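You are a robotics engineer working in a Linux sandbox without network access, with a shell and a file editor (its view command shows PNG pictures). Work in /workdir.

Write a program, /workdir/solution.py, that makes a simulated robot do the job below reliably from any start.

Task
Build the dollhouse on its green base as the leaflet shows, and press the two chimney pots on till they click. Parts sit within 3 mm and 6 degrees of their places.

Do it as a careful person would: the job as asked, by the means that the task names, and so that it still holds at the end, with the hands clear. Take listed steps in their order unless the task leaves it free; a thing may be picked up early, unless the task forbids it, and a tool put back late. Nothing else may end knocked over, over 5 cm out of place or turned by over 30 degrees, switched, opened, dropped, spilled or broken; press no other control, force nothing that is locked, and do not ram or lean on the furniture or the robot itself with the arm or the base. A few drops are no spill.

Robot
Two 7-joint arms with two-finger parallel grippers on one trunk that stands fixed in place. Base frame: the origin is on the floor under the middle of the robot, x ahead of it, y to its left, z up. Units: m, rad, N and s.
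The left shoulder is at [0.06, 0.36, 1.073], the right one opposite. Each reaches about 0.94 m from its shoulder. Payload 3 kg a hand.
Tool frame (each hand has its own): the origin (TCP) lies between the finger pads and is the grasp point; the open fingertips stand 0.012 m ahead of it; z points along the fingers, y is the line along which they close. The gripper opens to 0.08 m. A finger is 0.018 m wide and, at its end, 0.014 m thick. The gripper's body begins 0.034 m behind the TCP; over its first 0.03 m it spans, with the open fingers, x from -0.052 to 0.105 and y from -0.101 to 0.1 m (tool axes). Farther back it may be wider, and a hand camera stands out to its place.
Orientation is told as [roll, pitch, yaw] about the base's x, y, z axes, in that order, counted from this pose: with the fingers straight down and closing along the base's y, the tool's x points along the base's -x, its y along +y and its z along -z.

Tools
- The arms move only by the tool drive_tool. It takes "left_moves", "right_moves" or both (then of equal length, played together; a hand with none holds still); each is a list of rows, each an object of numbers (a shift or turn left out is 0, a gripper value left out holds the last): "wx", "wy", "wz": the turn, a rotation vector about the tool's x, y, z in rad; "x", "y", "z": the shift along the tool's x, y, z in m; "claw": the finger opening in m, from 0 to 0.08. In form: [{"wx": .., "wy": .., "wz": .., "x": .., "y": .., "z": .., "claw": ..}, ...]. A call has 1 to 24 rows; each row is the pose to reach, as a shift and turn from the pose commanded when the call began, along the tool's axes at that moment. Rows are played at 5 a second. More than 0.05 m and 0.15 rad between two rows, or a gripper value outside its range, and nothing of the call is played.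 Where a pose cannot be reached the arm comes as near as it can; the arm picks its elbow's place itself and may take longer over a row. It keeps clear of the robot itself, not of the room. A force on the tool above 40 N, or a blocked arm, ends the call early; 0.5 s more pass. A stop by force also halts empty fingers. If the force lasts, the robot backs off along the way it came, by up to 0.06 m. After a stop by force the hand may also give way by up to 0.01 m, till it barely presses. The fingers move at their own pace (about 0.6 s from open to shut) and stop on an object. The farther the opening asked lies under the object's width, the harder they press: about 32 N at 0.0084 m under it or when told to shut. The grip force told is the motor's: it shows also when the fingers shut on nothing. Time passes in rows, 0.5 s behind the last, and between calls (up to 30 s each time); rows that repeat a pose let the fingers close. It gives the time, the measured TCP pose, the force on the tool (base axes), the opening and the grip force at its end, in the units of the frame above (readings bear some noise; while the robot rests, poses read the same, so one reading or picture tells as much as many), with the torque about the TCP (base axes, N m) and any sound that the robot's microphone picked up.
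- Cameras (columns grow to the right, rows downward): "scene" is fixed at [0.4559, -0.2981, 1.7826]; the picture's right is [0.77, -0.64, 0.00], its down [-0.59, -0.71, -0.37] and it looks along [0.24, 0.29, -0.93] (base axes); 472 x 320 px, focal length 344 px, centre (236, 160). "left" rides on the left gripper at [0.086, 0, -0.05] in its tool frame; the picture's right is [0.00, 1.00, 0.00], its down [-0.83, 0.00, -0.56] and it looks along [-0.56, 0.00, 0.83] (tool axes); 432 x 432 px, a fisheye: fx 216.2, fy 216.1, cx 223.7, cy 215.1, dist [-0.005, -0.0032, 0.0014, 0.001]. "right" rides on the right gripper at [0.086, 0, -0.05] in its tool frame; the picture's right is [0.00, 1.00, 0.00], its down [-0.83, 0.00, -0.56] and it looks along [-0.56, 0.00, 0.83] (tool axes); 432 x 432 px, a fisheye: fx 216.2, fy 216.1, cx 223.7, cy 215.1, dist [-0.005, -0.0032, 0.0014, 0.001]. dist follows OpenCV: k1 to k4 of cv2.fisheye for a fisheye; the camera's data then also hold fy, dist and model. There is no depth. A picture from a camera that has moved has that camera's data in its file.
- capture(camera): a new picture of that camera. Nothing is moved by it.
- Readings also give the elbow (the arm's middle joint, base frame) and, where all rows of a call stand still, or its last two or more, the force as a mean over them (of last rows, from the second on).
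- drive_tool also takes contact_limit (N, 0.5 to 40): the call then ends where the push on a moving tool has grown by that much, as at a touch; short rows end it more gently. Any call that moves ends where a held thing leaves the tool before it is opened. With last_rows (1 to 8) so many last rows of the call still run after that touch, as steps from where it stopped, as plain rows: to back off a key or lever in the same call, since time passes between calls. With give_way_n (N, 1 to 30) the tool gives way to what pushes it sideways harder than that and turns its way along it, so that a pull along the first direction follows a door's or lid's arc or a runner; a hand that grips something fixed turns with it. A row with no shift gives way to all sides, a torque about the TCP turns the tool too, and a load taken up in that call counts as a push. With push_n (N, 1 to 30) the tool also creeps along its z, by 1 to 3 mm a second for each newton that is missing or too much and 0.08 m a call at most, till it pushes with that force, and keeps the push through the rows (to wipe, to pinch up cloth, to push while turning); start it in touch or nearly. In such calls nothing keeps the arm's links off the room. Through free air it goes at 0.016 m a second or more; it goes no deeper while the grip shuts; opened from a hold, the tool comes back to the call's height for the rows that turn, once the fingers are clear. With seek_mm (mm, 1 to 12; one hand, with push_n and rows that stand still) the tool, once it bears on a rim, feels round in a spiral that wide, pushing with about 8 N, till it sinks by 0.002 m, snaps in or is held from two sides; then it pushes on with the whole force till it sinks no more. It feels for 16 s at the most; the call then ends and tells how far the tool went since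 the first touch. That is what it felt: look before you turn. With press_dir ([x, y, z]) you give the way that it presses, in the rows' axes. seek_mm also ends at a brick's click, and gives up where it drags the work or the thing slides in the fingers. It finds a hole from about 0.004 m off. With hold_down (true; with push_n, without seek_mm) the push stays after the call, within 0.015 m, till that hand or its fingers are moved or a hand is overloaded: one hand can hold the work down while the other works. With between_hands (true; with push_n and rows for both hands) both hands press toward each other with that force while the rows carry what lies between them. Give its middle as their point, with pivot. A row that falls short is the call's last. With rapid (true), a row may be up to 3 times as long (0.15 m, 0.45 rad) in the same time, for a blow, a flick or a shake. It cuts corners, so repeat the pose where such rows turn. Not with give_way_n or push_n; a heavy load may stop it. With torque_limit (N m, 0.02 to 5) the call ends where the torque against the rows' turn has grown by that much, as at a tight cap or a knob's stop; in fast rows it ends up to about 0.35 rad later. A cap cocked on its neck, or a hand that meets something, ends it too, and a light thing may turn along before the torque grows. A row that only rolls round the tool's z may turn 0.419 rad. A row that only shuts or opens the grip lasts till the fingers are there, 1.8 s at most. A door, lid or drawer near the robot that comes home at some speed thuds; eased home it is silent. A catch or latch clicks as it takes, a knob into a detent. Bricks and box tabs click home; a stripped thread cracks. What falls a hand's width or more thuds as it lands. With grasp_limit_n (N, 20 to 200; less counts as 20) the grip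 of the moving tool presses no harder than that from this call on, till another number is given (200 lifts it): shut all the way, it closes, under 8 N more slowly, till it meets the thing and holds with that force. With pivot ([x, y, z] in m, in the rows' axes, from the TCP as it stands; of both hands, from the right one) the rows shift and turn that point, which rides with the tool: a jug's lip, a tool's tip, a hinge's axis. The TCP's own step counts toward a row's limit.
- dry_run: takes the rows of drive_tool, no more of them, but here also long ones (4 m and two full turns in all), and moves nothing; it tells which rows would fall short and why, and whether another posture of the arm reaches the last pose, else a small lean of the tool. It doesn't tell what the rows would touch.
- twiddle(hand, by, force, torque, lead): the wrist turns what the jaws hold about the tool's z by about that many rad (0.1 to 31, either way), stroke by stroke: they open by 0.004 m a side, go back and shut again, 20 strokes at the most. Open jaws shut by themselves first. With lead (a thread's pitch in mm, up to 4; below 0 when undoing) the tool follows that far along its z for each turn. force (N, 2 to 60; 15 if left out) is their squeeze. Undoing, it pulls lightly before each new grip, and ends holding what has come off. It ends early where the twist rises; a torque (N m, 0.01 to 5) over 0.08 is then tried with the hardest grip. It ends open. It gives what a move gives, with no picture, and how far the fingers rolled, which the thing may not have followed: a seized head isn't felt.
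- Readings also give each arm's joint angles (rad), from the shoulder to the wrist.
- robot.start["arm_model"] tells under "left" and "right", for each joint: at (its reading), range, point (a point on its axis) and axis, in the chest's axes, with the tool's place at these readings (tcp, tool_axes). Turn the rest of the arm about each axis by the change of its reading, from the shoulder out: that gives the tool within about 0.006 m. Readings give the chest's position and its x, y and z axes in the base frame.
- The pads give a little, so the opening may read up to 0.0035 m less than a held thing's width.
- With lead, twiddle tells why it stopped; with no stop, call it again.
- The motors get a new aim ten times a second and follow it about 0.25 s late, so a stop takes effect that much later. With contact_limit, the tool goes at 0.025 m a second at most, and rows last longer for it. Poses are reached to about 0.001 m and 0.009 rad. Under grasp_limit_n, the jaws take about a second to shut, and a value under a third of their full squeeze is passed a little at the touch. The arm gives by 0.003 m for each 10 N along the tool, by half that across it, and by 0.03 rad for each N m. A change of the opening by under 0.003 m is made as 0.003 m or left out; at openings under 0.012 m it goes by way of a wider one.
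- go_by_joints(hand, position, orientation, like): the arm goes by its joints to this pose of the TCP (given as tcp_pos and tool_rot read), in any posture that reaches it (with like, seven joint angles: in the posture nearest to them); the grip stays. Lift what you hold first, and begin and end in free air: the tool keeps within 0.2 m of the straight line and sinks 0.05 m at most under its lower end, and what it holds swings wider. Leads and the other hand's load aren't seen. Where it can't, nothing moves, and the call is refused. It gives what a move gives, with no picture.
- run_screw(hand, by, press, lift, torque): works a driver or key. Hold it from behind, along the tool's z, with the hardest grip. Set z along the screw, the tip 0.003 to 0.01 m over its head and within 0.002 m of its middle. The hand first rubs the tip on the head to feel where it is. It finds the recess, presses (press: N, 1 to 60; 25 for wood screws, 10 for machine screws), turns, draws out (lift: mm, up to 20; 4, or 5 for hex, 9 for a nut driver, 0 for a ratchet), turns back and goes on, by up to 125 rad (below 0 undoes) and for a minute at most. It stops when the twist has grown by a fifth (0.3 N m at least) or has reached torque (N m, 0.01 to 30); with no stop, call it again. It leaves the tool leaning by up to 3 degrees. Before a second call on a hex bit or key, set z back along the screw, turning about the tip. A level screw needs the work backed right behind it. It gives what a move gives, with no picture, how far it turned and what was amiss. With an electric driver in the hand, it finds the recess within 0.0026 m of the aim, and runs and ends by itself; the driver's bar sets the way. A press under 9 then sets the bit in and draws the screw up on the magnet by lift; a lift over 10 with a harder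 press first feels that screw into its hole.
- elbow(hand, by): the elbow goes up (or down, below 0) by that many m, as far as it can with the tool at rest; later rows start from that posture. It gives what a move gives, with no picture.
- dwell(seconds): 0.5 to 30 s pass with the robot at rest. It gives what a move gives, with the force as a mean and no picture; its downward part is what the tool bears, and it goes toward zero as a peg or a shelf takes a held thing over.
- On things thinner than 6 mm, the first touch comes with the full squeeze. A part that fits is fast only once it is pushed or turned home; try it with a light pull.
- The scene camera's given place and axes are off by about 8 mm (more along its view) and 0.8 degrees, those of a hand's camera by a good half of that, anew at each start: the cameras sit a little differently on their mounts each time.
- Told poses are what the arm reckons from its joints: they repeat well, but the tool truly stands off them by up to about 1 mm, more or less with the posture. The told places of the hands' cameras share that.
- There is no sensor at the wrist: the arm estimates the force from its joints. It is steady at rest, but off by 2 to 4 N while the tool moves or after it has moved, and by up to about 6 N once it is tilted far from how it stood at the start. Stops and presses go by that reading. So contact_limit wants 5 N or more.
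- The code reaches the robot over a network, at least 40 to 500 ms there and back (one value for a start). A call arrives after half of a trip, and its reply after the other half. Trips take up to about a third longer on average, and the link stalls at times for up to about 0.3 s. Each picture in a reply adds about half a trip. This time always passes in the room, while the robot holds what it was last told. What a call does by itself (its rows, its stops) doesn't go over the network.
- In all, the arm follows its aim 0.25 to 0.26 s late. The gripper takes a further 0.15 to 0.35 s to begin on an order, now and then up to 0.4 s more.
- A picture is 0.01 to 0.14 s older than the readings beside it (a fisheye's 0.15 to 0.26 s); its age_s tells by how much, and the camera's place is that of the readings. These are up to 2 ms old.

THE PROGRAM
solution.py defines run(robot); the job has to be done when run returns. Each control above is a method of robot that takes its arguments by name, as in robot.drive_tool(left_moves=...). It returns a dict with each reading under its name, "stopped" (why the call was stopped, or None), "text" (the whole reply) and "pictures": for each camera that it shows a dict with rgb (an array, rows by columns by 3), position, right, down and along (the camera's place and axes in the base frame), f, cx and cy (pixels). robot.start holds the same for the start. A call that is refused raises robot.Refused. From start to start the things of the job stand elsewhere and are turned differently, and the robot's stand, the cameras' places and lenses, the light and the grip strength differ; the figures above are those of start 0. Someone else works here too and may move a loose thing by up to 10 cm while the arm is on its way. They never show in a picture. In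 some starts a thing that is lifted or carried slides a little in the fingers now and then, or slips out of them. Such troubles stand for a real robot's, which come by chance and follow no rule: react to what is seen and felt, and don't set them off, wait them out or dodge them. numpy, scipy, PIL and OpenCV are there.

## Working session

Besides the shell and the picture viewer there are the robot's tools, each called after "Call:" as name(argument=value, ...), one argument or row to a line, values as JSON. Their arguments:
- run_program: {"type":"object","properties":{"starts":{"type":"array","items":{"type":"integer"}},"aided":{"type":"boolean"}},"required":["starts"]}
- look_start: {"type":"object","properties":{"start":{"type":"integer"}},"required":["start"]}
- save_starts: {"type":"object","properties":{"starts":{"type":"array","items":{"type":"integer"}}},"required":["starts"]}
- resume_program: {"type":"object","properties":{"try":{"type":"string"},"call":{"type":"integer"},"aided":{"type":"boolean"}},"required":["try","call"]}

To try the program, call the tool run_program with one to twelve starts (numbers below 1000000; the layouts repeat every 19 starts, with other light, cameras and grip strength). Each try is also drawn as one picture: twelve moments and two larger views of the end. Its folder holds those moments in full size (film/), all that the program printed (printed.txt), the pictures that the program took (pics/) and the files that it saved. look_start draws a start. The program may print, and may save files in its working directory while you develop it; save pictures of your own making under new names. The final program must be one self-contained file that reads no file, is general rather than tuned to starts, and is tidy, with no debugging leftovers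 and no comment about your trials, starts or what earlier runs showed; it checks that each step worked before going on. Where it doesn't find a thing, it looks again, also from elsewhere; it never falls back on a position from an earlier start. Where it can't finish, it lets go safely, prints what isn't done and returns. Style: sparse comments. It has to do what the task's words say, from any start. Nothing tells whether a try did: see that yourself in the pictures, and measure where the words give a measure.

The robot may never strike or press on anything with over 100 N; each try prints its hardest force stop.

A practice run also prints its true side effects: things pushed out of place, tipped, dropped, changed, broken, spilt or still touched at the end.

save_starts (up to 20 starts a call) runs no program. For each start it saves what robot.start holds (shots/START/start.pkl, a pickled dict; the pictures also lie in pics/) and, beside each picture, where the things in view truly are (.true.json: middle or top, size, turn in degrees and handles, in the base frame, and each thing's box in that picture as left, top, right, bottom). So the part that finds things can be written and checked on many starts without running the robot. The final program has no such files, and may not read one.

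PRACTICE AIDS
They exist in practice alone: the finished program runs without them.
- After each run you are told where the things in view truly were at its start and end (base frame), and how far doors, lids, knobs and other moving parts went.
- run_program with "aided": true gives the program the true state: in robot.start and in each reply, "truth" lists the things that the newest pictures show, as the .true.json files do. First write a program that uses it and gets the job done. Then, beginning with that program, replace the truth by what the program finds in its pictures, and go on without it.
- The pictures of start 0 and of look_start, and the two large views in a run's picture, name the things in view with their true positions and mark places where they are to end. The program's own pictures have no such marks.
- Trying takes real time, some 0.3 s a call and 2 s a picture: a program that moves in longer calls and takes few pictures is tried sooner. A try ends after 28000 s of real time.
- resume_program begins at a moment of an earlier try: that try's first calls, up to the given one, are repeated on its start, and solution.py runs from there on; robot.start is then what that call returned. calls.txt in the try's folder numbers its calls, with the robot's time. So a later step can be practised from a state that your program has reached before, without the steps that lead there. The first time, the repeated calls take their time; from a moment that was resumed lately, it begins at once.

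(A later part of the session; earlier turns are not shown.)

```bash
cd /workdir && cat src/e_plan.py
```

```text
# ---------------------------------------------------------------- planning

DOWN = np.diag([-1.0, 1.0, -1.0])
WRIST_REACH = 0.718
HEADINGS = np.arange(-2.4, 2.5, 0.4)


def hand_axes(heading, lean=(0, 0)):
    """The camera stands out toward the heading; the fingers lean toward lean, by its length."""
    return rot([lean[1], -lean[0], 0]) @ rot((heading + np.pi) * UP) @ DOWN


PALM = np.vstack([lattice((-21, 21), (-102, 102), (-34, -34))]
                 + [lattice((-x, x), (-102, 102), (z, z), step=7) for x, z in ((25, -48), (28, -68), (32, -95))]
                 + [lattice((-52, -30), (-22, 22), (-85, -48), step=8), lattice((68, 105), (-17, 17), (-72, -36), step=8),
                    lattice((30, 68), (-10, 10), (-62, -62), step=8), lattice((-45, 45), (-45, 45), (-170, -110), step=15)])
HULL = np.vstack([PALM[::5], lattice((-9, 9), (-54, 54), (12, 12), step=18)])
WRIST = unit(lattice((-1, 1), (-1, 1), (-1, 0), step=0.3)) * 0.065


def finger_points(opening):
    one = np.vstack([lattice((-9, 9), (0, y), (z, z), step=5) for y, z in
                     ((14, 12), (14, 6), (14, 0), (14, -6), (17, -12), (21, -19), (24, -26))]) + [0, opening / 2, 0]
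    return np.vstack([one, one * [1, -1, 1]])


def hand_shape(opening):
    """The fingers with a margin and the palm, to mask them in pictures."""
    outline = ((-0.3, 13.5), (16, 13.5), (27, -25), (27, -36), (-0.3, -36))
    return Shape([Solid('other', [(x, s * (opening / MM / 2 + y), z) for x in (-11, 11) for y, z in outline])
                  for s in SIDES] + [box('other', (-21, 21), (-102, 102), (-120, -34))])


def wrist_of(shoulder, T):
    flange = T[:3, 3] - 0.207 * T[:3, 2]
    out = flange - shoulder
    return flange - 0.088 * unit(out - T[:3, 2] * (out @ T[:3, 2]))


def stretch(arm, T):
    return norm(wrist_of(arm.shoulder, T) - arm.shoulder)


def within_reach(arm, T):
    """The pose, drawn in toward the shoulder if the arm is too short for it."""
    out = wrist_of(arm.shoulder, T) - arm.shoulder
    excess = norm(out[:2]) - np.sqrt(WRIST_REACH ** 2 - out[2] ** 2)
    return shifted(T, -max(excess, 0) * unit(out * [1, 1, 0]))


def forearm_of(out):
    """The forearm's line with the elbow up, for a wrist that stands so far out from the shoulder."""
    side = unit(np.array([-out[1], out[0], 0]))
    return rot(side * (np.arccos(min((0.0476 + out @ out) / (0.7856 * norm(out)), 1)) + 0.21)) @ unit(out), side


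def wrist_bend(arm, T):
    """How far the hand hangs down from the forearm's line; near zero the wrist may flip over."""
    forearm, side = forearm_of(wrist_of(arm.shoulder, T) - arm.shoulder)
    return np.arctan2(np.cross(forearm, T[:3, 2]) @ side, forearm @ T[:3, 2]) + abs(T[:3, 2] @ side)


def wrist_strain(arm, T):
    """A cost that grows as the wrist's joints near their limits, for a hand that may point anywhere."""
    z, out = T[:3, 2], wrist_of(arm.shoulder, T) - arm.shoulder
    for _ in range(3):
        forearm, side = forearm_of(out)
        across = unit(forearm - z * (forearm @ z))
        out = T[:3, 3] - 0.207 * z - 0.088 * across - arm.shoulder
    heading = arm.split(T)[3] - np.arctan2(out[1], out[0])
    twist = heading + wrap(np.arctan2(across @ T[:3, 1], across @ T[:3, 0]) - heading) - arm.easy_heading
    roll, bend = np.arctan2(z @ side, z @ np.cross(side, forearm)), np.arccos(forearm @ z)
    return strain(arm, T) + 6 * (max(abs(roll) - 1.5, 0) + max(0.6 - bend, 0) + max(abs(twist) - 1.8, 0))


def gap(points, bodies):
    """The least distance of the points from the bodies, counted up to 3 cm."""
    least = 0.03
    for body in bodies:
        local, shape = apply(inv(body.T), points), body.shape
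        local = local[((local > shape.low - least) & (local < shape.high + least)).all(1)]
        if len(local):
            least = min(least, shape.distance(local).min())
    return least


def hand_gap(arm, T, opening, part, world):
    others = [b for b in world if b is not part]
    bulk = np.vstack([apply(T, PALM), wrist_of(arm.shoulder, T) + WRIST])
    fingers = apply(T, finger_points(opening))
    return min(gap(bulk, others) - 2 * MM, gap(fingers, others), fingers[:, 2].min() - TABLE, bulk[:, 2].min() - TABLE)


class Grasp:
    """A hand pose on a part, the part's width there and the play to come and go with (mm)."""

    def __init__(self, pose, width, play, cost, turn=0.0):
        self.pose, self.approach = pose, flat(*pose[:3, 3], turn) @ frame(R=pose[:3, :3])
        self.width, self.opening, self.cost = width * MM, min((width + play) * MM, 0.08), cost


def from_above(point, heading, lean, width, play, cost=0.0, turn=0.0):
    pose = frame(np.array(point) * MM, hand_axes(np.radians(heading), np.radians(lean)))
    return Grasp(pose, width, play, cost + norm(np.radians(lean)) ** 2 * 4 + abs(turn) / 4, np.radians(turn))


@functools.lru_cache(None)
def grasps_for(shape):
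    """The grasps with which a part can be set into the house."""
    leans = range(0, 65, 5)
    if shape is STAIRS:
        places = ((17, 38, 0), (11, 32, 0.3), (19, 50, 1.5), (13, 42, 1.5), (5, 33, 1.5), (-4, 24, 2), (-8, 30, 2.3))
        return [from_above((0, y, z), 90, (0, a), 26, 22 + abs(turn), cost, turn)
                for a in leans for turn in (0, -12, 12, -22, 22) for y, z, cost in places]
    if shape in BACK_WALLS:
        return ([from_above((0, 2, z), 90, (0, a), 59, 14, abs(a - 20) / 30 + (z - 55) / 4) for a in leans for z in (55, 60)]
                + [from_above((14 * s, 0, 62), 90 - 90 * s, (a * s, 0), 8, 14, 15) for s in SIDES for a in (0, 15)])
    if shape in (DOOR, WINDOW):
        return [from_above((0, 0, shape.high[2] / MM - 1), 90, (0, a), 44, 14, abs(a - 20) / 30) for a in range(0, 45, 3)]
    if shape in (SIDE_WALL, INNER_WALL):
        return [from_above((0, y, z), 90, (0, a), 8, 14, abs(y + 8) / 20 + abs(a - 15) / 30 + (z - 56) / 4)
                for a in leans for y in (-8, -16, -24, -32) for z in (56, 61)]
    if shape is FLOOR:
        return ([from_above((27, -35.85, 11), 0, (-a, 0), 36.3, 13) for a in (0, 5, 10, 15, -5, -10, -15)]
                + [from_above((71, y, 12 if a else 11), 90, (0, a), 58, 13, 2) for y in (3, -4) for a in (0, 10, 20, 30)])
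    if shape is ROOF:
        return ([from_above((0, 0, 61.5), 90, (0, a), 60, 12, abs(a - 20) / 30) for a in leans[:8]]
                + [from_above((0, 0, 58), 180, (-a, 0), 8, 14, 3) for a in leans[:5]])
    return [from_above((0, 0, z), 0, (a, 0), 16, 20, abs(a - 20) / 30 + cost) for a in leans for z, cost in ((19, 0), (26, 4))]


def strain(arm, T):
    """A cost that grows as the arm straightens or its wrist nears a limit."""
    reach, heading = stretch(arm, T), arm.split(T)[3]
    out = T[:3, 3] - arm.shoulder
    twist = abs(heading - np.arctan2(out[1], out[0]) - arm.easy_heading)
    if reach > WRIST_REACH or twist > 2.4:
        return np.inf
    return (max(reach - 0.685, 0) / 0.012) ** 2 + 4 * max(twist - 1.9, 0) + 6 * max(0.3 - wrist_bend(arm, T), 0)


def tightness(room):
    return (max(0.006 - room, 0) / 0.002) ** 2 + 20 * (room < 0.5 * MM) if room > -1.5 * MM else np.inf


Plan = collections.namedtuple('Plan', 'cost grasp hold')
NO_PLAN = Plan(np.inf, None, None)


def cheapest(plans, extra, enough=1000):
    """The plan that is best once an extra cost is added, which is slow to reckon."""
    found = [NO_PLAN]
    for cost, grasp, hold in sorted(plans, key=lambda p: p[0]):
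        if cost >= min(p.cost for p in found) or len(found) > enough:
            break
        cost += extra(grasp, hold)
        found += [Plan(cost, grasp, hold)] * bool(cost < np.inf)
    return min(found, key=lambda p: p.cost)


def repeat_cost(part, hold):
    """A cost for holds that are like those which have failed."""
    cosines = [(hold * failed)[:3, :2].sum(0) for failed in part.failed_holds if norm((hold - failed)[:3, 3]) < 0.015]
    return sum(20 * (max(x, 0) ** 4 + y ** 4) for x, y in cosines)


def facing(arm, part, seat):
    """A round part's seat is turned so that a grasp's lean points away from the shoulder."""
    out = seat[:3, 3] - arm.shoulder
    return flat(*seat[:3, 3], np.arctan2(out[1], out[0])) if part is POT else seat


def holds_for(part):
    """Each grasp with its cost and its hand pose on the part, for each way round that the part may go."""
    spins = symmetries(part.shape)
    if part.shape is ROOF or not (part.stray or part.shape is POT):
        spins = spins[:1]
    return [(grasp.cost, grasp, spin @ grasp.approach) for grasp in grasps_for(part.shape) for spin in spins]


def approach(T, by=0.03):
    """The hand comes straight down to this pose, and from there slides its pads along the part."""
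    return shifted(T, by * unit(UP - T[:3, 1] * T[2, 1]))


def plan_grasp(arm, part, goal, world):
    """The best grasp that is in reach and in the clear both at the part and where it is let go."""
    goal = facing(arm, part.shape, goal)

    def crowding(grasp, hold):
        poses = [part.T @ hold, goal @ grasp.pose] + [approach(part.T @ hold, by) for by in (0.015, 0.03)] * part.stray
        return tightness(min(gap(apply(hold, PALM), [Body('', part.shape)]),
                             *(hand_gap(arm, T, grasp.opening, part, world) for T in poses)))

    return cheapest([(cost + repeat_cost(part, hold) + strain(arm, part.T @ hold) + strain(arm, goal @ grasp.pose), grasp, hold)
                     for cost, grasp, hold in holds_for(part) if (part.T @ hold)[2, 2] < -0.4], crowding)


def outlook(arm, spot, eye):
    """A hand pose that shows the spot from about the eye's place."""
    out, heading = unit((spot - arm.shoulder) * [1, 1, 0]), arm.split(arm.T)[3]

    def option(back, turn, lean):
        T = arm.viewpoint(eye - back * out, turn, lean * out[:2])
        sight = unit(spot - eye + back * out) @ T[:3, :3] @ unit(np.array([-0.35, 0, 1]))
        return strain(arm, T) + 40 * back - 30 * sight + 12 * max(0.45 - wrist_bend(arm, T), 0) + abs(turn - heading) / 2, T

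    return min(itertools.starmap(option, itertools.product(
        (0, 0.03, 0.06, 0.1, 0.15, 0.22, 0.3), arm.easy_heading + HEADINGS, np.arange(0, 0.7, 0.15))),
        key=lambda o: o[0])[1]


def outline_gap(body, T, other):
    """The gap between the footprints of a body at pose T and another body."""
    corners = [apply(pose, [(x, y, 0) for x in (s.low[0], s.high[0]) for y in (s.low[1], s.high[1])])[:, :2]
               for pose, s in ((T, body.shape), (other.T, other.shape))]
    a, b = (c @ np.hstack([T[:2, :2], other.T[:2, :2]]) for c in corners)
    return max((a.min(0) - b.max(0)).max(), (b.min(0) - a.max(0)).max())


def site_strain(left, right, T):
    """How far the arms have to stretch for the farthest steps with the base at T."""
    reaches = [stretch(left, T @ frame((0.048, 0.046, 0.104), hand_axes(np.pi / 2, (0, 0.5)))),
               stretch(left, T @ frame((0, 0.048, 0.078), hand_axes(np.pi / 2, (0, 0.5)))),
               stretch(left, T @ frame((0.091, -0.028, 0.08), hand_axes(np.pi / 2, (0, 0.5)))),
               stretch(right, T @ frame((0.027, -0.036, 0.1), hand_axes(0))) - 0.01,
               stretch(right, facing(right, POT, T @ frame((-0.068, 0, 0.25))) @ frame(R=hand_axes(0, (0.5, 0))))]
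    return np.log(np.exp(np.array(reaches) / 0.005).sum()) * 0.005


def plan_site(left, right, base, world):
    """Poses that slide the base to where both arms reach all of the house and the floors stay free."""
    others = [b for b in world if not b.carrier and b is not base]
    palms = [apply(b.T @ grasps_for(FLOOR)[0].pose, PALM) for b in others if b.shape is FLOOR]
    palms = np.vstack([np.zeros((1, 3))] + [p[p[:, 2] < TABLE + 0.1] for p in palms])

    def cost(T):
        room = min(outline_gap(base, T, b) for b in others)
        walls = [Body('', SIDE_WALL, T @ frame((x, -0.004, 0.018))) for x in (-0.091, 0, 0.091)]
        return (max(site_strain(left, right, T), 0.665) + 0.05 * norm(T[:2, 3] - base.T[:2, 3])
                + 0.02 * abs(wrap(yaw_of(T) - yaw_of(base.T))) + 3 * max(0.006 - room, 0)
                + 3 * max(0.009 - gap(palms, walls), 0) + max(-2.0 - yaw_of(T), 0))

    path, least = [base.T], cost(base.T)
    steps = [s for s in itertools.product((-2 * MM, 0, 2 * MM), (-2 * MM, 0, 2 * MM), (-0.015, 0, 0.015)) if any(s)]
    while True:
        T = path[-1]
        options = [flat(T[0, 3] + dx, T[1, 3] + dy, T[2, 3], yaw_of(T) + turn) for dx, dy, turn in steps]
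        costs = [cost(option) for option in options]
        if min(costs) > least - 1e-5:
            return path
        path, least = path + [options[np.argmin(costs)]], min(costs)


# ---------------------------------------------------------------- turning a fallen part in two hands

MEETING = np.array([0.62, 0.0, 1.08])
TURNS = Rotation.random(4000, RANDOM).as_matrix()
# closing axis, width, and the places (xs, ys, zs) between pairs of faces
SHORT_PINCHES = [(0, 8, [0], (-37, -18, 18, 37), (8, 35, 62)), (2, 70, [0], (-15, 15), [35]), (1, 32, [0], (-29, 29), (10, 36))]
LONG_PINCHES = [(1, 8, (-80, -20, 20, 80), [0], (8, 62)), (0, 59, [0], [0], (46, 60)), (2, 70, (-18, 18), [0], [35]),
                (2, 30, (-48, 48), [0], [15]), (2, 10, [-48], [0], [5]), (0, 28.5, (-80.75, 80.75), [0], (42, 60))]
PINCHES = {
    SIDE_WALL: SHORT_PINCHES, INNER_WALL: SHORT_PINCHES, DOOR_WALL: LONG_PINCHES, WINDOW_WALL: LONG_PINCHES,
    WINDOW: [(0, 44, [0], [0], (3, 18, 33)), (1, 15, (-14, 0, 14), [0], (4, 32)), (2, 44, (-12, 12), [0], [18])],
    DOOR: [(0, 44, [0], [0], (5, 28, 51)), (1, 15, (-14, 0, 14), [0], (4, 28, 52)), (2, 64, (-12, 12), [0], [28])],
    STAIRS: [(0, 26, [0], (-18, 0, 22), [9]), (0, 26, [0], [22], (30, 52)), (1, 63, [0], [0], [3]),
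             (2, 69, [0], [30], [34.5]), (2, 39.4, [0], [-7], [19.7])],
    FLOOR: [(2, 9, (-45, 0, 60), (-42, 42), [4.5]), (1, 36.3, [27], [-35.85], [4.5]), (1, 22.2, [27], [42.9], [4.5]),
            (0, 58, [71], [7], [4.5])],
    ROOF: [(0, 60, [0], [0], [55]), (1, 8, (-20, 0, 20), [0], [55]), (1, 22, (-68, 68), [0], [51])],
    POT: [(0, 16, [0], [0], (-1, 4, 12))],
}


@functools.lru_cache(None)
def pinches(shape, step, depths, slack=0):
    """Grasps from all sides, more or less deep. With slack the fingers come askew and turn the part as they shut."""
    grasps, part = [], [Body('', shape)]
    skews = [slack * unit(np.array([x, 0, z])) for x in (-1, 0, 1) for z in (-1, 0, 1) if bool(x or z) == bool(slack)]
    for axis, width, *places in PINCHES[shape]:
        pads = np.vstack([lattice((-4, 4), [side * (width / 2 - 0.5)] * 2, (-6, 6)) for side in SIDES])
        for point, side, angle, back in itertools.product(itertools.product(*places), SIDES, range(0, 360, step), depths):
            y = side * np.eye(3)[axis]
            z = rot(np.radians(angle) * y) @ np.roll(y, 1)
            pose = frame((point - back * z) * MM, np.column_stack([np.cross(y, z), y, z]))
            grasp = Grasp(pose, width, 16 + 35 * slack, back / 3 + 40 * norm(pose[:3, 3] - shape.middle))
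            if (width + 70 * slack < 80 and shape.distance(apply(pose, pads)).reshape(2, -1).min(1).max() < 0.2 * MM
                    and gap(apply(pose, finger_points(grasp.width + 2 * MM)), part) > 0.8 * MM
                    and gap(apply(pose, PALM), part) > 4 * MM):
                grasps += [(grasp.cost, grasp, pose @ frame(R=rot(skew))) for skew in skews]
    return grasps


def endings(arm, part, goal, world):
    """The best holds with which the arm could set the part at the goal."""
    goal = facing(arm, part.shape, goal)
    costs = {grasp: strain(arm, goal @ grasp.pose) + tightness(hand_gap(arm, goal @ grasp.pose, grasp.opening, part, world))
             for grasp in grasps_for(part.shape)}
    plans = [(cost + costs[grasp], grasp, hold) for cost, grasp, hold in holds_for(part)
             if costs[grasp] < 25 and np.allclose(grasp.approach, grasp.pose)]
    return sorted(plans, key=lambda p: p[0])[:400 if part.shape is POT else 30]


def hands_gap(A, opening_a, B, opening_b):
    (fingers_a, palm_a), (fingers_b, palm_b) = ((apply(T, finger_points(opening)), apply(T, PALM))
                                                for T, opening in ((A, opening_a), (B, opening_b)))
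    return min(cKDTree(a).query(b, distance_upper_bound=0.03)[0].min() - margin for a, b, margin in (
        (fingers_a, fingers_b, 2 * MM), (fingers_a, palm_b, 7 * MM), (palm_a, fingers_b, 7 * MM), (palm_a, palm_b, 14 * MM)))


def meetings(giver, held, taker, hold):
    """Poses of the part for a hand-over with their costs, the best first."""
    hands = ((giver, held), (taker, hold))
    askew = sum(1 - TURNS @ pose[:3, 2] @ unit(np.array([0.3, -0.7 * arm.sign, -0.65])) for arm, pose in hands)
    poses = [(askew[k], frame(MEETING, TURNS[k]) @ frame(-held[:3, 3])) for k in np.argsort(askew)[:60]]
    return sorted(((8 * cost + sum(wrist_strain(arm, T @ pose) for arm, pose in hands), T) for cost, T in poses), key=lambda m: m[0])


def plan_handover(part, giver, held, opening, taker, options, onward=lambda grasp: 0):
    """The best of the taker's holds while the giver has its own."""
    def meeting(grasp, hold):
        room = hands_gap(held, opening, hold, grasp.opening) if held[:3, 2] @ hold[:3, 2] < 0.5 else 0
        if room < 1.5 * MM:
            return np.inf
        return max(0.008 - room, 0) / MM + max(meetings(giver, held, taker, hold)[0][0] - 3, 0) + onward(grasp)

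    return cheapest([(cost + repeat_cost(part, hold), grasp, hold) for cost, grasp, hold in options], meeting, 4)


def plan_pinch(arm, part, world, slack, onward):
    """The best way for the arm to take up a part as it lies."""
    def crowding(grasp, hold):
        room, T = np.inf, part.T @ hold
        for pose in (T, approach(T, 0.012), approach(T), shifted(approach(T), 0.025 * UP)):
            room = min(room, hand_gap(arm, pose, grasp.opening, None, world))
            if room < -0.5 * MM:
                return np.inf
        return tightness(room + 2 * MM) + onward(grasp)

    return cheapest([(cost + 30 * slack + repeat_cost(part, hold) + strain(arm, T) + 6 * (1 + T[2, 2]), grasp, hold)
                     for cost, grasp, hold in pinches(part.shape, 15, (0, 5, 9, 13, 17), slack)
                     for T in [part.T @ hold] if T[2, 2] < -0.45], crowding, 25)


def way_out(arm, world):
    """Hand poses after which the load lifts without taking anything along: upright in its holes, or slid clear."""
    part, others = arm.load, [b for b in world if b is not arm.load]
    pegs = part.shape.corners[part.shape.corners[:, 2] < -6 * MM]
    if part.T[2, 2] > 0.9 and gap(apply(part.T, pegs), others) < -3 * MM:
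        return [flat(*part.T[:3, 3], yaw_of(part.T)) @ inv(part.T) @ arm.T]
    points = np.vstack([apply(part.T, part.shape.points), apply(arm.T, np.vstack([finger_points(arm.width), PALM[::3]]))])
    points = points[np.min([b.distance(points) for b in others], axis=0) > 0]

    def snag(way):
        path = np.vstack([np.linspace(0, way, int(norm(way) / 0.004) + 1), way + np.outer(np.arange(0, 0.1, 0.004), UP)])
        return -gap((points + path[:, None] + 3 * MM * UP).reshape(-1, 3), others)

    for length in (0, 0.01, 0.02, 0.04, 0.06):
        way = min((rot(k * np.pi / 6 * UP)[0] * length for k in range(12 if length else 1)), key=snag)
        if snag(way) < 2 * MM:
            return [shifted(arm.T, by + 3 * MM * UP) for by in (0, way)]
    return [arm.T]


def outside(point):
    """How far a point lies outside the part of the table where the hands work with ease."""
    return norm(point[:2] - np.clip(point[:2], (0.63, -0.48), (0.86, 0.37)))


def free_ways(arms, part, world):
    """Shifts along which a part can slide, the ones after which it is easiest to take first."""
    others, points, ways = [b for b in world if b is not part], apply(part.T, part.shape.points), []
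    tilt = np.tan(np.arccos(min(abs(part.T[2, :3]).max(), 1)))
    touching = min(gap(points, others), 0) - 1.5 * MM
    for turn, length in itertools.product(np.arange(12) * np.pi / 6, (0.02, 0.04)):
        slopes = (length * np.array([np.cos(turn), np.sin(turn), climb]) for climb in (0, tilt))
        way = next((w for w in slopes if all(gap(points + k * w, others) > touching for k in (0.25, 0.5, 0.75, 1))), None)
        if way is not None and outside(middle_of(part) + way) < max(outside(middle_of(part)), 0.03):
            moved = Body('', part.shape, shifted(part.T, way))
            arm = min(arms, key=lambda a: norm(middle_of(moved) - a.shoulder))
            ease = plan_pinch(arm, moved, others + [moved], 0, lambda grasp: 0).cost
            ways.append((min(ease, 40) + 150 * norm(way) + 200 * way[2] + 500 * outside(middle_of(moved)), way))
    return [way for _, way in sorted(ways, key=lambda w: w[0])]


def plan_drag(arm, part, way, world):
    """A pose for the shut fingers on top of a part, from which they can draw it along."""
    middle, fingers = middle_of(part), finger_points(0)
    rays = unit(middle + lattice((-90, 90), (-90, 90), (0, 0), step=5) * part.shape.radius / 0.09 - (middle + UP))
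    reach, _, normal = part.shape.cast(apply(inv(part.T), middle + UP), rays @ part.T[:3, :3])
    level = np.isfinite(reach) & (normal @ part.T[2, :3] > 0.8)
    spots = RANDOM.permutation(middle + UP + rays[level] * reach[level, None])[:60]
    out, plans = unit(middle - arm.shoulder)[:2], []
    for heading, lean, side in itertools.product(arm.easy_heading + HEADINGS, (0, 0.3, 0.6, 0.85), (0, -1, 1)):
        R = hand_axes(heading, lean * unit(out))
        points = fingers @ R.T
        tip = points[points[:, 2] < points[:, 2].min() + MM].mean(0) + side * 0.01 * R[:, 1] * (not lean)
        plans += [(100 * norm(np.cross(spot - middle, unit(way))) + 2 * lean + abs(side), None, frame(spot - tip, R)) for spot in spots]

    def crowding(_, T):
        ends = T, shifted(T, way)
        cost = sum(strain(arm, end) for end in ends)
        if cost == np.inf or gap(np.vstack([apply(T, fingers), apply(T, PALM) - 5 * MM * UP]), [part]) < -1.5 * MM:
            return np.inf
        return cost + tightness(min(hand_gap(arm, end, 0, part, world) for end in ends))

    return cheapest(plans, crowding, 20)


def plan_nudge(arm, wall, out, world):
    """A pose in which the shut fingers all but touch the upright wall's top, on the side that out points to."""
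    fingers, ahead, plans = finger_points(0), unit((middle_of(wall) - arm.shoulder)[:2]), []
    near = [b for b in world if b.distance(middle_of(wall)[None]) < 0.05]
    for heading, lean, along in itertools.product(arm.easy_heading + HEADINGS, (0, 0.3, 0.6), (-0.85, -0.16, 0.16, 0.85)):
        R = hand_axes(heading, lean * ahead)
        spot = apply(wall.T, along * long_axis(wall.shape) * wall.shape.high + 0.058 * UP)
        T = frame(spot - min(fingers @ R.T, key=lambda point: point[2]), R)
        plans.append((2 * lean + abs(along) + strain(arm, shifted(T, 0.03 * out)), None, T))

    def touching(T):
        return next((shifted(T, d * out) for d in np.arange(0, 0.04, MM) if gap(apply(T, fingers) + d * out, near) > MM), T)

    def crowding(_, T):
        return tightness(min(hand_gap(arm, shifted(touching(T), by * out), 0, None, world) for by in (0.008, 0.02)))

    plan = cheapest(plans, crowding, 20)
    return plan if plan is NO_PLAN else plan._replace(hold=touching(plan.hold))


def plan_rest(arm, part, world):
    """A hand pose that lays the load low on a flat top or a board on a rest, clear of other things."""
    held, shape = inv(part.T) @ arm.T, part.shape
    plans = [(strain(arm, b.T @ held) - 12, b, b.T @ held) for b in world
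             if b.shape is BOARD_REST and shape in (FLOOR, ROOF) and held[2, 2] < -0.5]
    spots = [(None, np.array([x, y, TABLE])) for x in (0.65, 0.7, 0.75, 0.8) for y in np.arange(-0.42, 0.4, 0.06)]
    spots += [(b, apply(b.T, (x, 0, b.shape.high[2]))) for b in world for x in (-0.06, -0.03, 0, 0.03, 0.06)
              if b.shape in (FLOOR, LONG_RACK, SHORT_RACK) and not (b.carrier or b.stray)]
    for (top, spot), yaw, R in itertools.product(spots, np.arange(3) * np.pi / 6, RIGHT_ANGLES):
        height = -((shape.corners - shape.middle) @ R[2]).min()
        T = flat(*spot + (height + MM) * UP, yaw) @ frame(R=R) @ frame(-shape.middle) @ held
        if T[2, 2] < -0.3:
            plans.append((100 * height + 6 * T[2, 2] + 20 * norm(spot[:2] - MEETING[:2]) + strain(arm, T), top, T))

    def crowding(top, T):
        room = gap(apply(T @ inv(held), shape.points), [b for b in world if b not in (top, part)])
        return tightness(min(room, hand_gap(arm, T, arm.grasp.opening, part, world))) - room / 0.005 + 6

    return cheapest(plans, crowding, 20).hold
```

```bash
cd /workdir && cat src/d_scene.py src/d_stray.py src/z_dev.py
```

```text
# ---------------------------------------------------------------- finding the things

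WORK_AREA = ((0.54, 0.99), (-0.60, 0.50))
ON_TABLE = (0.02, 0.02, 0.0004, 0.002, 0.002, 0.15)
SETTLED = (0.006, 0.006, 0.0007, 0.003, 0.003, 0.05)
Outset = collections.namedtuple('Outset', 'views world')


def levelled(body):
    return flat(*body.T[:2, 3], body.level, yaw_of(body.T))


class Trouble(Exception):
    pass


class Unreachable(Trouble):
    pass


class Scene:
    """All known things. Parts ride on their racks, in a hand or on the house's base."""

    def __init__(self):
        def thing(name, shape, height, *layers):
            body = Body(name, shape, flat(0, 0, TABLE + height * MM))
            body.level, body.layers = body.T[2, 3], layers
            return body

        def rider(name, shape, rack, x=0, y=0, z=0):
            return Body(name, shape, frame(np.array([x, y, z]) * MM), rack)

        self.base = thing('base', BASE, 0, ('green', 17))
        self.floors = [thing('floor', FLOOR, 18, ('wood', 8)) for _ in range(2)]
        self.roof = thing('roof', ROOF, 18, ('slate', 3), ('brick', 55))
        self.pots = [thing('chimney pot', POT, 0, ('clay', 17)) for _ in range(2)]
        holder = thing('stair holder', STAIR_HOLDER, 14, ('red', 8), ('red', 52))
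        long_rack = thing('long rack', LONG_RACK, 14, ('pink', 66), ('white', 32))
        short_rack = thing('short rack', SHORT_RACK, 14, ('yellow', 67), ('blue', 67))
        self.stairs = rider('staircase', STAIRS, holder)
        self.door_wall = rider('door wall', DOOR_WALL, long_rack)
        self.window_wall = rider('window wall', WINDOW_WALL, long_rack, y=50)
        self.door = rider('door', DOOR, long_rack, -102, -63.3, -6)
        self.windows = [rider('window', WINDOW, long_rack, x, -63.3, -6) for x in (102, 34, -34)]
        self.side_walls = [rider('side wall', SIDE_WALL, short_rack, x) for x in (95, 19, -19, -95)]
        self.inner_walls = [rider('inner wall', INNER_WALL, short_rack, x) for x in (57, -57)]
        self.loose = [self.base, *self.floors, self.roof, long_rack, short_rack, holder, *self.pots]
        self.riders = [self.stairs, self.door_wall, self.window_wall, self.door, *self.windows,
                       *self.side_walls, *self.inner_walls]
        self.world, self.outset = [], None

    def group(self, body):
        return [b for b in self.loose + self.riders if b.rides_on(body)]

    def marks(self, body):
        """The parts of a group that tell its pose; racks are too faint and inserts sit loosely."""
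        vague = ('brown', 'white') if body is self.base else ('brown',)
        return [b for b in self.group(body) if b.shape.solids[0].colour not in vague]

    def find(self, body, views, area=WORK_AREA, blurs=(5, 2.5, 1.3), least=0.5):
        """Searches the views for a thing that stands on the table."""
        group, before = self.group(body), body.T
        others = [b for b in self.world if b not in group]
        found = []

        def taken():
            return any(outline_gap(body, body.T, b) < -0.012 for b in others if not b.carrier)

        layers = [(colour, z + (b.T - before)[2, 3] / MM) for b in group if b in self.loose for colour, z in b.layers]
        poses = candidates(body, layers, views, group, area, 12)
        if body in self.world:
            poses.insert(1, (before, max(poses[0][1], 0.1)))
        for pose, score in poses:
            body.T = flat(*pose[:3, 3], self.upright_yaw(body, yaw_of(pose)))
            if taken() or score < 0.1 or len(found) == 4 or (found and score < 0.65 * found[0][2]):
                continue
            middle = pose[None, :3, 3]
            near = sorted(views, key=lambda v: norm(v.project(middle)[0] - v.centre) / 400 + norm(v.T[:3, 3] - middle))[:4]
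            errors = [v.error for v in near]
            share, count = support(fit(near, [Free(body, ON_TABLE)], others + group, blurs, self.marks(body)))
            for v, error in zip(near, errors):
                v.error = error
            found.append((share * (count > 12) * (not taken()), body.T, score))
        note('find', body.name, [(round(float(a), 2), round(float(c), 2)) for a, b, c in found])  # DEV
        share, body.T, _ = max(found, key=lambda f: f[0], default=(0, before, 0))
        if share < least:
            body.T = before
            return False
        self.world = others + group
        return True

    @staticmethod
    def upright_yaw(body, yaw):
        """Of a symmetric thing's two headings, the one with its back away from the robot."""
        return yaw - np.pi * (np.sin(yaw) > 0) if body.shape in (ROOF, SHORT_RACK) else yaw

    def read_survey(self, views):
        """Calibrates the cameras on the big flat things and finds the rest; gives what is missing."""
        self.world = []
        for body in self.loose[:3]:
            self.find(body, views, blurs=(8, 4, 2), least=0.2)
        if self.world:
            self.calibrate(views, (8, 5, 3))
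        self.world = []
        missing = [body.name for body in self.loose if not self.find(body, views)]
        if not missing:
            self.calibrate(views, (2, 1))
            for view in views:
                view.maps.clear()
            self.outset = Outset(views, [Body(b.name, b.shape, b.T) for b in self.world])
        return missing

    def calibrate(self, views, blurs):
        things = [b for b in self.loose if b in self.world]
        return fit(views, [Free(b, ON_TABLE) for b in things], self.world, blurs,
                   [b for thing in things for b in self.marks(thing)], calibrate=True)


def balance(arm, views):
    """Sets a camera's tint from the green of the base."""
    tones = np.vstack([v.tones[40:270, 60:380].reshape(-1, 3) for v in views])
    green = tones[(tones[:, 0] < -0.03) & (tones[:, 1] < -0.35) & (tones[:, 2] > 4.2)]
    if len(green) > 1500:
        arm.tint = np.median(green, axis=0) - BASE_GREEN


# ---------------------------------------------------------------- finding a part that has fallen

CELL, GRID = 3 * MM, (150, 150, 90)
TUMBLED = (0.008, 0.008, 0.008, 0.2, 0.2, 0.2)
TOPS = (BASE, FLOOR, LONG_RACK, SHORT_RACK, STAIR_HOLDER)
RIGHT_ANGLES = Rotation.create_group('O').as_matrix()


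def over_table(points):
    low, high = np.transpose(WORK_AREA)
    return ((points[..., :2] > low + (0.015, -0.05)) & (points[..., :2] < high + (0.08, 0))).all(-1)


def traces(part, view, world):
    """Per pixel, how surely it shows the part's colours on no known thing, and the range of what is known."""
    colours, eye = {s.colour for s in part.shape.solids} - {'wood'} or {'wood'}, view.T[:3, 3]
    height, width = view.rgb.shape[:2]
    rays = view.rays(np.dstack(np.meshgrid(np.arange(0.5, width, 2), np.arange(0.5, height, 2))))
    hits = [view.cast(some, world) for some in np.array_split(rays.reshape(-1, 3), 6)]
    reach, colour = (np.concatenate([hit[k] for hit in hits]).reshape(rays.shape[:2]) for k in (0, 3))
    trusted = np.isfinite(reach) | over_table(eye + rays * (eye[2] - TABLE) / np.maximum(-rays[..., 2:], 0.01))
    reach, colour, trusted = (cv2.resize(np.float32(image), (width, height), interpolation=cv2.INTER_NEAREST)
                              for image in (reach, colour, trusted))
    known = np.max([cv2.dilate(np.float32(colour == k), np.ones((5, 5))) * view.likeness(NAMES[int(k)]) * (k > 1)
                    for k in np.unique(colour)], axis=0)
    own, ground = (np.max([view.likeness(c) for c in names], axis=0) for names in (colours, {'other', 'brown', 'wood'} - colours))
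    sureness = cv2.dilate(own / (own + np.maximum(1.6 * known, ground) + 0.05), np.ones((2, 2)))
    return np.float32(np.minimum(sureness, 0.25 + trusted) + 0.05), np.minimum(reach, 2)


def evidence(part, views, world, low):
    """How well the views agree that the part's colours show in each cell of a grid; below zero inside of things."""
    images, grid = [traces(part, view, world) for view in views], np.zeros(GRID, np.float32)
    for x in range(1, GRID[0] - 1):
        points = low + CELL * (np.indices((1, *GRID[1:])).reshape(3, -1).T + (x, 0, 0))
        total, count = 0.7 * np.log(0.15), 0.7
        for view, (sureness, reach) in zip(views, images):
            at = view.project(points)
            visible = view.shows(at) & (norm(points - view.T[:3, 3], axis=1) < sample(reach, at) + CELL)
            total, count = total + visible * np.log(sample(sureness, at)), count + visible
        taken = points[:, 2] < TABLE - 1.5 * MM
        for body in world:
            near = np.flatnonzero(norm(points - middle_of(body), axis=1) < body.shape.radius)
            taken[near] |= body.distance(points[near]) < -1.5 * MM
        grid[x, 1:-1, :-1] = np.where(taken, -0.5, np.exp(total / count)).reshape(GRID[1:])[1:-1, :-1]
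    return grid


def guesses(part, views, world, spot, outset):
    """Poses at which the part fills the most evidence that was not there at the outset, by many random climbs."""
    shape, low = part.shape, np.r_[spot - CELL * GRID[0] / 2, TABLE - 0.006]
    early = sorted(outset.views, key=lambda view: norm(view.T[:2, 3] - spot))[:7]
    clutter = cv2.dilate(evidence(part, early, outset.world, low), np.ones((5, 5)))
    grid = (evidence(part, views, world, low) * np.clip(1.7 - 2.3 * clutter, 0.3, 1)).ravel()
    cloud = RANDOM.uniform(shape.low - 0.012, shape.high + 0.012, (20000, 3))
    depth = shape.distance(cloud)
    inner, outer = cloud[depth < 0] - shape.middle, cloud[(depth > 0.005) & (depth < 0.01)][:40] - shape.middle
    inner = np.vstack([inner[:55], inner[cKDTree(inner).query(RANDOM.permutation(shape.points)[:40] - shape.middle)[1]]])

    def score(R, p):
        cells = (np.int32((cloud @ R.as_matrix().transpose(0, 2, 1) + p[:, None] - low) / CELL + 0.5) for cloud in (inner, outer))
        a, b = (grid[np.ravel_multi_index(cell.T, GRID, mode='clip')] for cell in cells)
        return a.mean(0) - 0.35 * np.maximum(b, 0).mean(0)

    odds = np.maximum(grid, 0, dtype=float) ** 5
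    cells = np.unravel_index(RANDOM.choice(len(grid), 6000, p=odds / odds.sum()), GRID)
    p, R = low + CELL * np.column_stack(cells), Rotation.random(6000, RANDOM)
    best = score(R, p)
    for scale in np.geomspace(1, 0.08, 70):
        q = p + RANDOM.normal(0, scale * (0.004 + shape.radius / 6), p.shape)
        Q = Rotation.from_rotvec(RANDOM.normal(0, 0.4 * scale, p.shape)) * R
        new = score(Q, q)
        _, place, crowd = np.unique(p // 0.04 @ (1, 100, 10000), return_inverse=True, return_counts=True)
        keep = np.argsort(0.03 * np.log(crowd[place]) - np.maximum(new, best))[:int(len(p) * 0.965)]
        keep += len(p) * (new > best)[keep]
        p, R, best = np.vstack([p, q])[keep], Rotation.concatenate([R, Q])[keep], np.r_[best, new][keep]
    poses, places = [], np.einsum('nij,mj->nmi', R.as_matrix(), inner[:30]) + p[:, None]
    while len(poses) < 6 and best.max() > 0.15:
        k = best.argmax()
        T = frame(p[k], R[k].as_matrix()) @ frame(-shape.middle)
        poses += [T] * resting(part, T, world, 0.008)
        note('   guess %.2f' % best[k], p[k].round(3), R[k].as_matrix()[2].round(1), resting(part, T, world, 0.008))  # DEV
        best[np.maximum(shape.distance(apply(inv(T), places.reshape(-1, 3))), 0).reshape(len(p), -1).mean(1) < 2.5 * MM] = 0
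    return poses


def flips(shape):
    """The turns after which a shape fills about the same space."""
    turns = [frame(shape.middle) @ frame(R=R) @ frame(-shape.middle) for R in RIGHT_ANGLES]
    return [T for T in turns if (shape.distance(apply(T, shape.core)) < 3 * MM).mean() > 0.75]


def resting(part, T, others, slack=0):
    """Whether a part at this pose lies on something and not within it."""
    points, core = apply(T, part.shape.points), apply(T, part.shape.core)
    height, within = points[:, 2].min() - TABLE, np.any([b.distance(core) < 0 for b in others], axis=0).mean()
    return bool(over_table(core.mean(0) + (0.01, 0, 0)) and height > -0.009 - slack and within < 0.25 + 30 * slack
                and min(height - 0.012, gap(points, others)) < 0.013 + slack)


def lay_flat(part, views, others, share):
    """Sets a part that lies about flat on a top exactly flat on it, if the pictures agree."""
    tilted, middle = part.T, frame(middle_of(part))
    face = max(RIGHT_ANGLES[:, 2], key=lambda axis: axis @ tilted[2, :3])
    lean = np.cross(tilted[:3, :3] @ face, UP)
    T = middle @ frame(R=rot(lean)) @ inv(middle) @ tilted
    tops = [TABLE] + [apply(b.T, b.shape.high)[2] for b in others if b.shape in TOPS and not b.stray]
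    rise = min(np.array(tops) - apply(T, part.shape.corners)[:, 2].min(), key=abs)
    if norm(lean) < 0.12 and abs(rise) < 3 * MM:
        part.T, upward = shifted(T, rise * UP), abs(face) > 0.5
        spread = np.r_[np.where(upward, 0.0002, 0.002), np.where(upward, 0.03, 0.002)]
        level = support(fit(views, [Free(part, spread)], others + [part], (2, 1.3, 1.2)))[0]
        note('   flat %.2f %.2f' % (level, share), (rise / MM).round(1), lean.round(2))  # DEV
        part.T, part.spread = (part.T, spread) if level > share - 0.03 else (tilted, SEATED)


def track_down(part, views, scene, spot, least=0.58):
    """Fits a part that may lie anyhow near the spot; False if it is not to be seen."""
    others, turns, before = [b for b in scene.world if b is not part], flips(part.shape), part.T
    middle, blurs = frame(part.shape.middle), (16, 8, 4, 2, 1.3) if part.shape.radius > 0.08 else (5, 2.5, 1.3)

    def refit(seeds, blurs):
        return best_fit(views, Free(part, TUMBLED), seeds, others + [part], blurs, check=lambda: resting(part, part.T, others))

    poses = guesses(part, views, others, spot, scene.outset)
    unturned = [shifted(before, ((T - before) @ middle)[:3, 3] * (1, 1, 0)) for T in poses[:3]]
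    share = refit([before] + unturned + [T @ turn for T in poses for turn in turns[:4]], blurs)
    for _ in range(3):
        if 0.3 < share < 0.7:
            refit([twisted(part.T @ middle, RANDOM.normal(0, 0.7 * bool(k), 6) * TUMBLED) @ inv(middle) for k in range(9)], blurs)
        share = refit([part.T @ turn for turn in turns], (3, 1.5, 1.2))
        if not 0.3 < share < 0.7:
            break
    note('  track', part.name, '%.2f' % share, apply(part.T, part.shape.middle).round(3), 'up', part.T[2, :3].round(2))  # DEV
    stayed = any(near_pose(part.T @ turn, before, 5 * MM, 0.1) for turn in turns)
    if share < min(least, 0.5 if stayed else 1):
        part.T = before
        return False
    alike = turns if part.shape is WINDOW else symmetries(part.shape)
    part.T = max((part.T @ turn for turn in alike), key=lambda T: np.trace(T[:3, :3] @ before[:3, :3].T))
    if part.shape is POT and abs(part.T[2, 2]) < 0.8:
        part.T = part.T @ flat(0, 0, 0, np.arctan2(-part.T[2, 0], part.T[2, 1]))
    part.spread = SEATED
    lay_flat(part, views, others, share)
    return True


def review(views, scene, spots, unknown=None):
    """Refits what stands near the spots. A knocked part becomes a stray, unless it is a wall that leans in its holes."""
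    world = [b for b in scene.world if b is not unknown]
    for body in sorted((b for b in world if root_of(b) in world), key=lambda b: bool(b.carrier)):
        before, marks = body.T, [b for b in scene.marks(body) if b in world] if body in scene.loose else [body]
        if not marks or body.shape in (BOARD_REST, DOOR, WINDOW) or body.distance(np.array(spots)).min() > 0.1:
            continue
        if not (body.carrier or body.stray):
            share, count = support(fit(views, [Free(body, SETTLED, levelled(body))], world, (8, 4, 2, 1.3), marks))
            note('  root', body.name, '%.2f/%d' % (share, count), fmt(twist_between(before, body.T)))  # DEV
            body.T = body.T if share > 0.55 and count > 60 else before
            continue
        share, count = support(fit(views, [Free(body, SEATED)], world, (2, 1.3), [body]))
        if share < 0.68 and count > 60:
            axis = long_axis(body.shape)
            seeds = [before @ frame(R=rot(tilt * axis)) for tilt in (0, -0.12, 0.12, -0.25, 0.25)]
            askew = best_fit(views, Free(body, TUMBLED), seeds, world, (5, 2.5, 1.3), [body])
            note('  near', body.name, '%.2f/%d %.2f' % (share, count, askew), fmt(twist_between(before, body.T)))  # DEV
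            if askew > max(share + 0.1, 0.55) and not near_pose(before, body.T, 4 * MM, 0.05):
                note('  KNOCKED', body.name)  # DEV
                tilt, in_holes = twist_between(before, body.T)[3:] @ axis, near_pose(before, body.T, 3 * MM, 0.25)
                body.lean = np.sign(tilt) * (body.shape in WALLS and bool(body.seated) and in_holes and abs(tilt) > 0.06)
                if not body.lean:
                    body.set_loose()
                    continue
        body.T = before


def check_back_walls(view, world):
    """Notes a back wall whose top shows where it would be if the wall leaned outward; that shows under a floor too."""
    line = lattice((-90, 90), (1.5, 1.5), (69.9, 69.9), step=3)
    for wall in (b for b in world if b.shape in BACK_WALLS and b.seated and not b.stray):
        points = apply(wall.T @ frame(R=rot((-0.15, 0, 0))), line[wall.shape.distance(line) < 0])
        pixels, sights = view.project(points), points - view.T[:3, 3]
        reach, _, _, colour, _ = view.cast(unit(sights), world)
        telling = view.shows(pixels, 5) & (reach > norm(sights, axis=1)) & (colour != COLOUR['pink'])
        if sample(view.map('pink'), pixels)[telling].sum() > 0.45 * (telling.sum() + 5):
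            wall.lean = -1
            note('  LEANS', wall.name, '%.2f/%d' % (sample(view.map('pink'), pixels)[telling].mean(), telling.sum()))  # DEV


def slid_poses(view, load, hold):
    """Poses of a hold, slid and swung between the pads, at which the load's outline covers most of its colours."""
    eye, points = view.T[:3, 3], RANDOM.normal(middle_of(load), 0.6 * load.shape.radius, (1200, 3))
    points = points[view.shows(view.project(points)) & np.isinf(view.cast(unit(points - eye), [])[0])][:600]
    own = np.max([sample(view.map(s.colour), view.project(points)) for s in load.shape.solids], axis=0) - 0.5

    def slid(x, z, swing):
        return hold @ frame((x, 0, z), rot((0, swing, 0)))

    def cover(slide):
        T = slid(*slide) @ load.local
        return own @ np.isfinite(load.shape.cast(apply(inv(T), eye), unit(points - eye) @ T[:3, :3])[0])

    slides = RANDOM.uniform((-0.016, -0.006, -0.8), (0.016, 0.026, 0.8), (600, 3))
    for scale in (0.6, 0.3):
        slides = np.repeat(sorted(slides, key=cover)[-20:], 10, axis=0)
        slides += RANDOM.normal(0, scale, slides.shape) * (0.005, 0.005, 0.2)
    return [slid(*slide) for slide in sorted(slides, key=cover)[-40::4]]


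def find_top(view, window, world):
    """Only a window's top has no groove. Notes the shading of the sides in view and turns the model to suit."""
    eye, middle = view.T[:3, 3], frame(WINDOW.middle)
    poses = [window.T @ middle @ frame(R=rot((0, k * np.pi / 2, 0))) @ inv(middle) for k in range(4)]
    for k, T in enumerate(poses):
        points = apply(T, lattice((-13, 13), (-6.4, 6.4), (40, 40), step=0.81))
        pixels = view.project(points)
        clear = view.shows(pixels) & (view.cast(unit(points - eye), world)[0] > norm(points - eye, axis=1) - MM)
        lines = pixels.reshape(-1, 17, 2)[clear.reshape(-1, 17).all(1)]
        if len(lines) > 10 and T[:3, 2] @ unit(eye - points[0]) > 0.45 and norm(lines[0, 0] - lines[0, -1]) > 13:
            shade = np.log(sample(view.rgb, lines).sum(2).mean(0) + 1)
            window.grooves[k] = (filled(shade) - shade).mean()
            DEV['txt'] += ['groove %d %.2f' % (k, window.grooves[k])]  # DEV
    k = np.argmin(window.grooves + [0, 0.002, 0.001, 0.002])
    if k:
        window.T, window.grooves, window.failed_holds, window.spread = poses[k], np.roll(window.grooves, -k), [], SEATED
        DEV['txt'] += ['TURNED %d' % k]  # DEV


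import os, pickle, time
DEV = dict(t=0, calls=0, n=0, log=None, truth=None, cpu=time.process_time(), txt=[])
def fmt(tw): return '[%.1f %.1f %.1f|%.0f %.0f %.0f]' % tuple(np.array(tw) * 1e3)
def note(*a):
    if DEV['log'] is None: DEV['log'] = open('log.txt' if DEV.get('live') else os.devnull, 'w')
    print('%5.0f c%d v%d' % (DEV['t'], DEV['calls'], DEV['n'] - 1), *a, file=DEV['log'], flush=True)
    if not DEV.get('live') and not DEV.get('quiet'): print(*a)
def trace(arm, reply):
    DEV['live'] = True
    if reply is not arm.robot.start: DEV['calls'] += 1
    DEV['t'] = reply.get('t', DEV['t'])
    if reply.get('pictures'): DEV['pic'] = reply['pictures'].get(arm.side); DEV['truth'] = reply.get('truth')
    if reply.get('stopped'): note('  STOP', str(reply['stopped']).replace('the force on the tool changed by as much as was asked','touch').split('; the commanded')[0][:150], arm.force)
    if not reply.get('pictures'):
        for l in arm.text.split('\n'):
            if 'out of reach' in l: note('  SHORT', l.replace('out of reach, approached as far as the arm can', '')[:170])
        if abs(arm.joints[4]) > 1.6 and abs(arm.joints[4] - DEV.get('j5', 0)) > 0.2: note('  JOINTS', arm.side, arm.joints); DEV['j5'] = arm.joints[4]
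    for line in arm.text.split('\n'):
        if reply is not arm.robot.start and not line.startswith(('t:', 'left', 'right', 'chest', 'stopped', 'camera')) and line.strip() and not reply.get('pictures'): note('  TEXT', line[:160])
def _state(b):
    S = b.scene; al = S.loose + S.riders
    return dict(bodies=[(x.local.copy(), x.carrier.carrier.side if x.carrier in (b.left.hold, b.right.hold) else al.index(x.carrier) if x.carrier else None) for x in al],
                world=[al.index(x) for x in S.world if x in al], seated=[bool(x.seated) for x in al], stray=[x.stray for x in al], steps=len(b.steps), calls=DEV['calls'],
                arms={a.side: (a.mount_error.copy(), a.tint.copy(), a.T.copy(), a.width, a.hold.local.copy()) for a in (b.left, b.right)})
def _restore(b, st):
    S = b.scene; al = S.loose + S.riders
    for x, (local, c) in zip(al, st['bodies']):
        x.local, x.carrier = local.copy(), None if c is None else getattr(b, c).hold if isinstance(c, str) else al[c]
    for k, x in enumerate(al): x.seated = st['seated'][k] if 'seated' in st else x.carrier is b.base
    for k, x in enumerate(al): x.stray = st['stray'][k] if 'stray' in st else False
    for x in al:
        if x.seated: x.seated = min((s for s in b.steps if x in s.parts), key=lambda s: norm((b.base.T @ s.seat - x.T)[:3, 3]))
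    S.world = [al[k] for k in st['world']]; b.steps = b.steps[len(b.steps) - st['steps']:]
    for a in (b.left, b.right): a.mount_error, a.tint = st['arms'][a.side][:2]; a.hold.local = st['arms'][a.side][4]
def _outset(b, pics, st):
    c = Builder(b.robot); _restore(c, st)
    views = [View(dict(p, rgb=cv2.imdecode(p['rgb'], 1)), getattr(b, side)) for side, p in pics]
    for v in views: v.hand = Body('hand', hand_shape(0.08), v.told @ inv(MOUNT))
    b.scene.outset = Outset(views, c.scene.world)
    for x, y in zip(b.scene.loose, c.scene.loose):
        if x.shape in (FLOOR, ROOF) and (x.carrier or x.stray): b.scene.world.append(Body('rest', BOARD_REST, y.T))
def record(label, view, b):
    if not DEV.get('live'): return
    os.makedirs('rec', exist_ok=True)
    if label.startswith('post'):
        pickle.dump(_state(b), open('rec/%03d.post' % (DEV['n'] - 1), 'wb')); return
    pickle.dump(dict(label=label, pic=DEV['pic'], side=view.arm.side, state=_state(b), truth=DEV['truth']), open('rec/%03d.pk' % DEV['n'], 'wb')); DEV['n'] += 1
def checkpoint(b, part=None, spot=None):
    st = _state(b); name = 'step%02d' % (18 - len(b.steps))
    if part: st['lost'] = ((b.scene.loose + b.scene.riders).index(part), spot); name = 'drop%03d' % DEV['calls']
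    else: note('#### step', 18 - len(b.steps), 'cpu %.0f' % (time.process_time() - DEV['cpu']))
    pickle.dump(st, open('rec/%s.st' % name, 'wb'))
def resume(b):
    os.makedirs('rec', exist_ok=True)
    if RESUME and b.left.robot.start.get('t', 0) > 1:
        st = pickle.loads(RESUME); _restore(b, st); DEV['calls'] = st['calls']; _outset(b, *st['outset'])
        b.right.easy_joints = [0.276, -0.171, 0.098, 2.344, 0.021, 0.969, 0.36]; b.left.easy_joints = [0.162, 0.031, 0.094, 2.269, -0.005, 0.841, 0.258]
        if 'lost' in st: part = (b.scene.loose + b.scene.riders)[st['lost'][0]]; part.rest = part.T; b.search(part, st['lost'][1]); a = b.steps[0].arm; a.grasp = grasps_for(part.shape)[5]; b.fell_home(b.steps[0], a, part) and b.steps.pop(0)
        return True
RESUME = TEST = None
```

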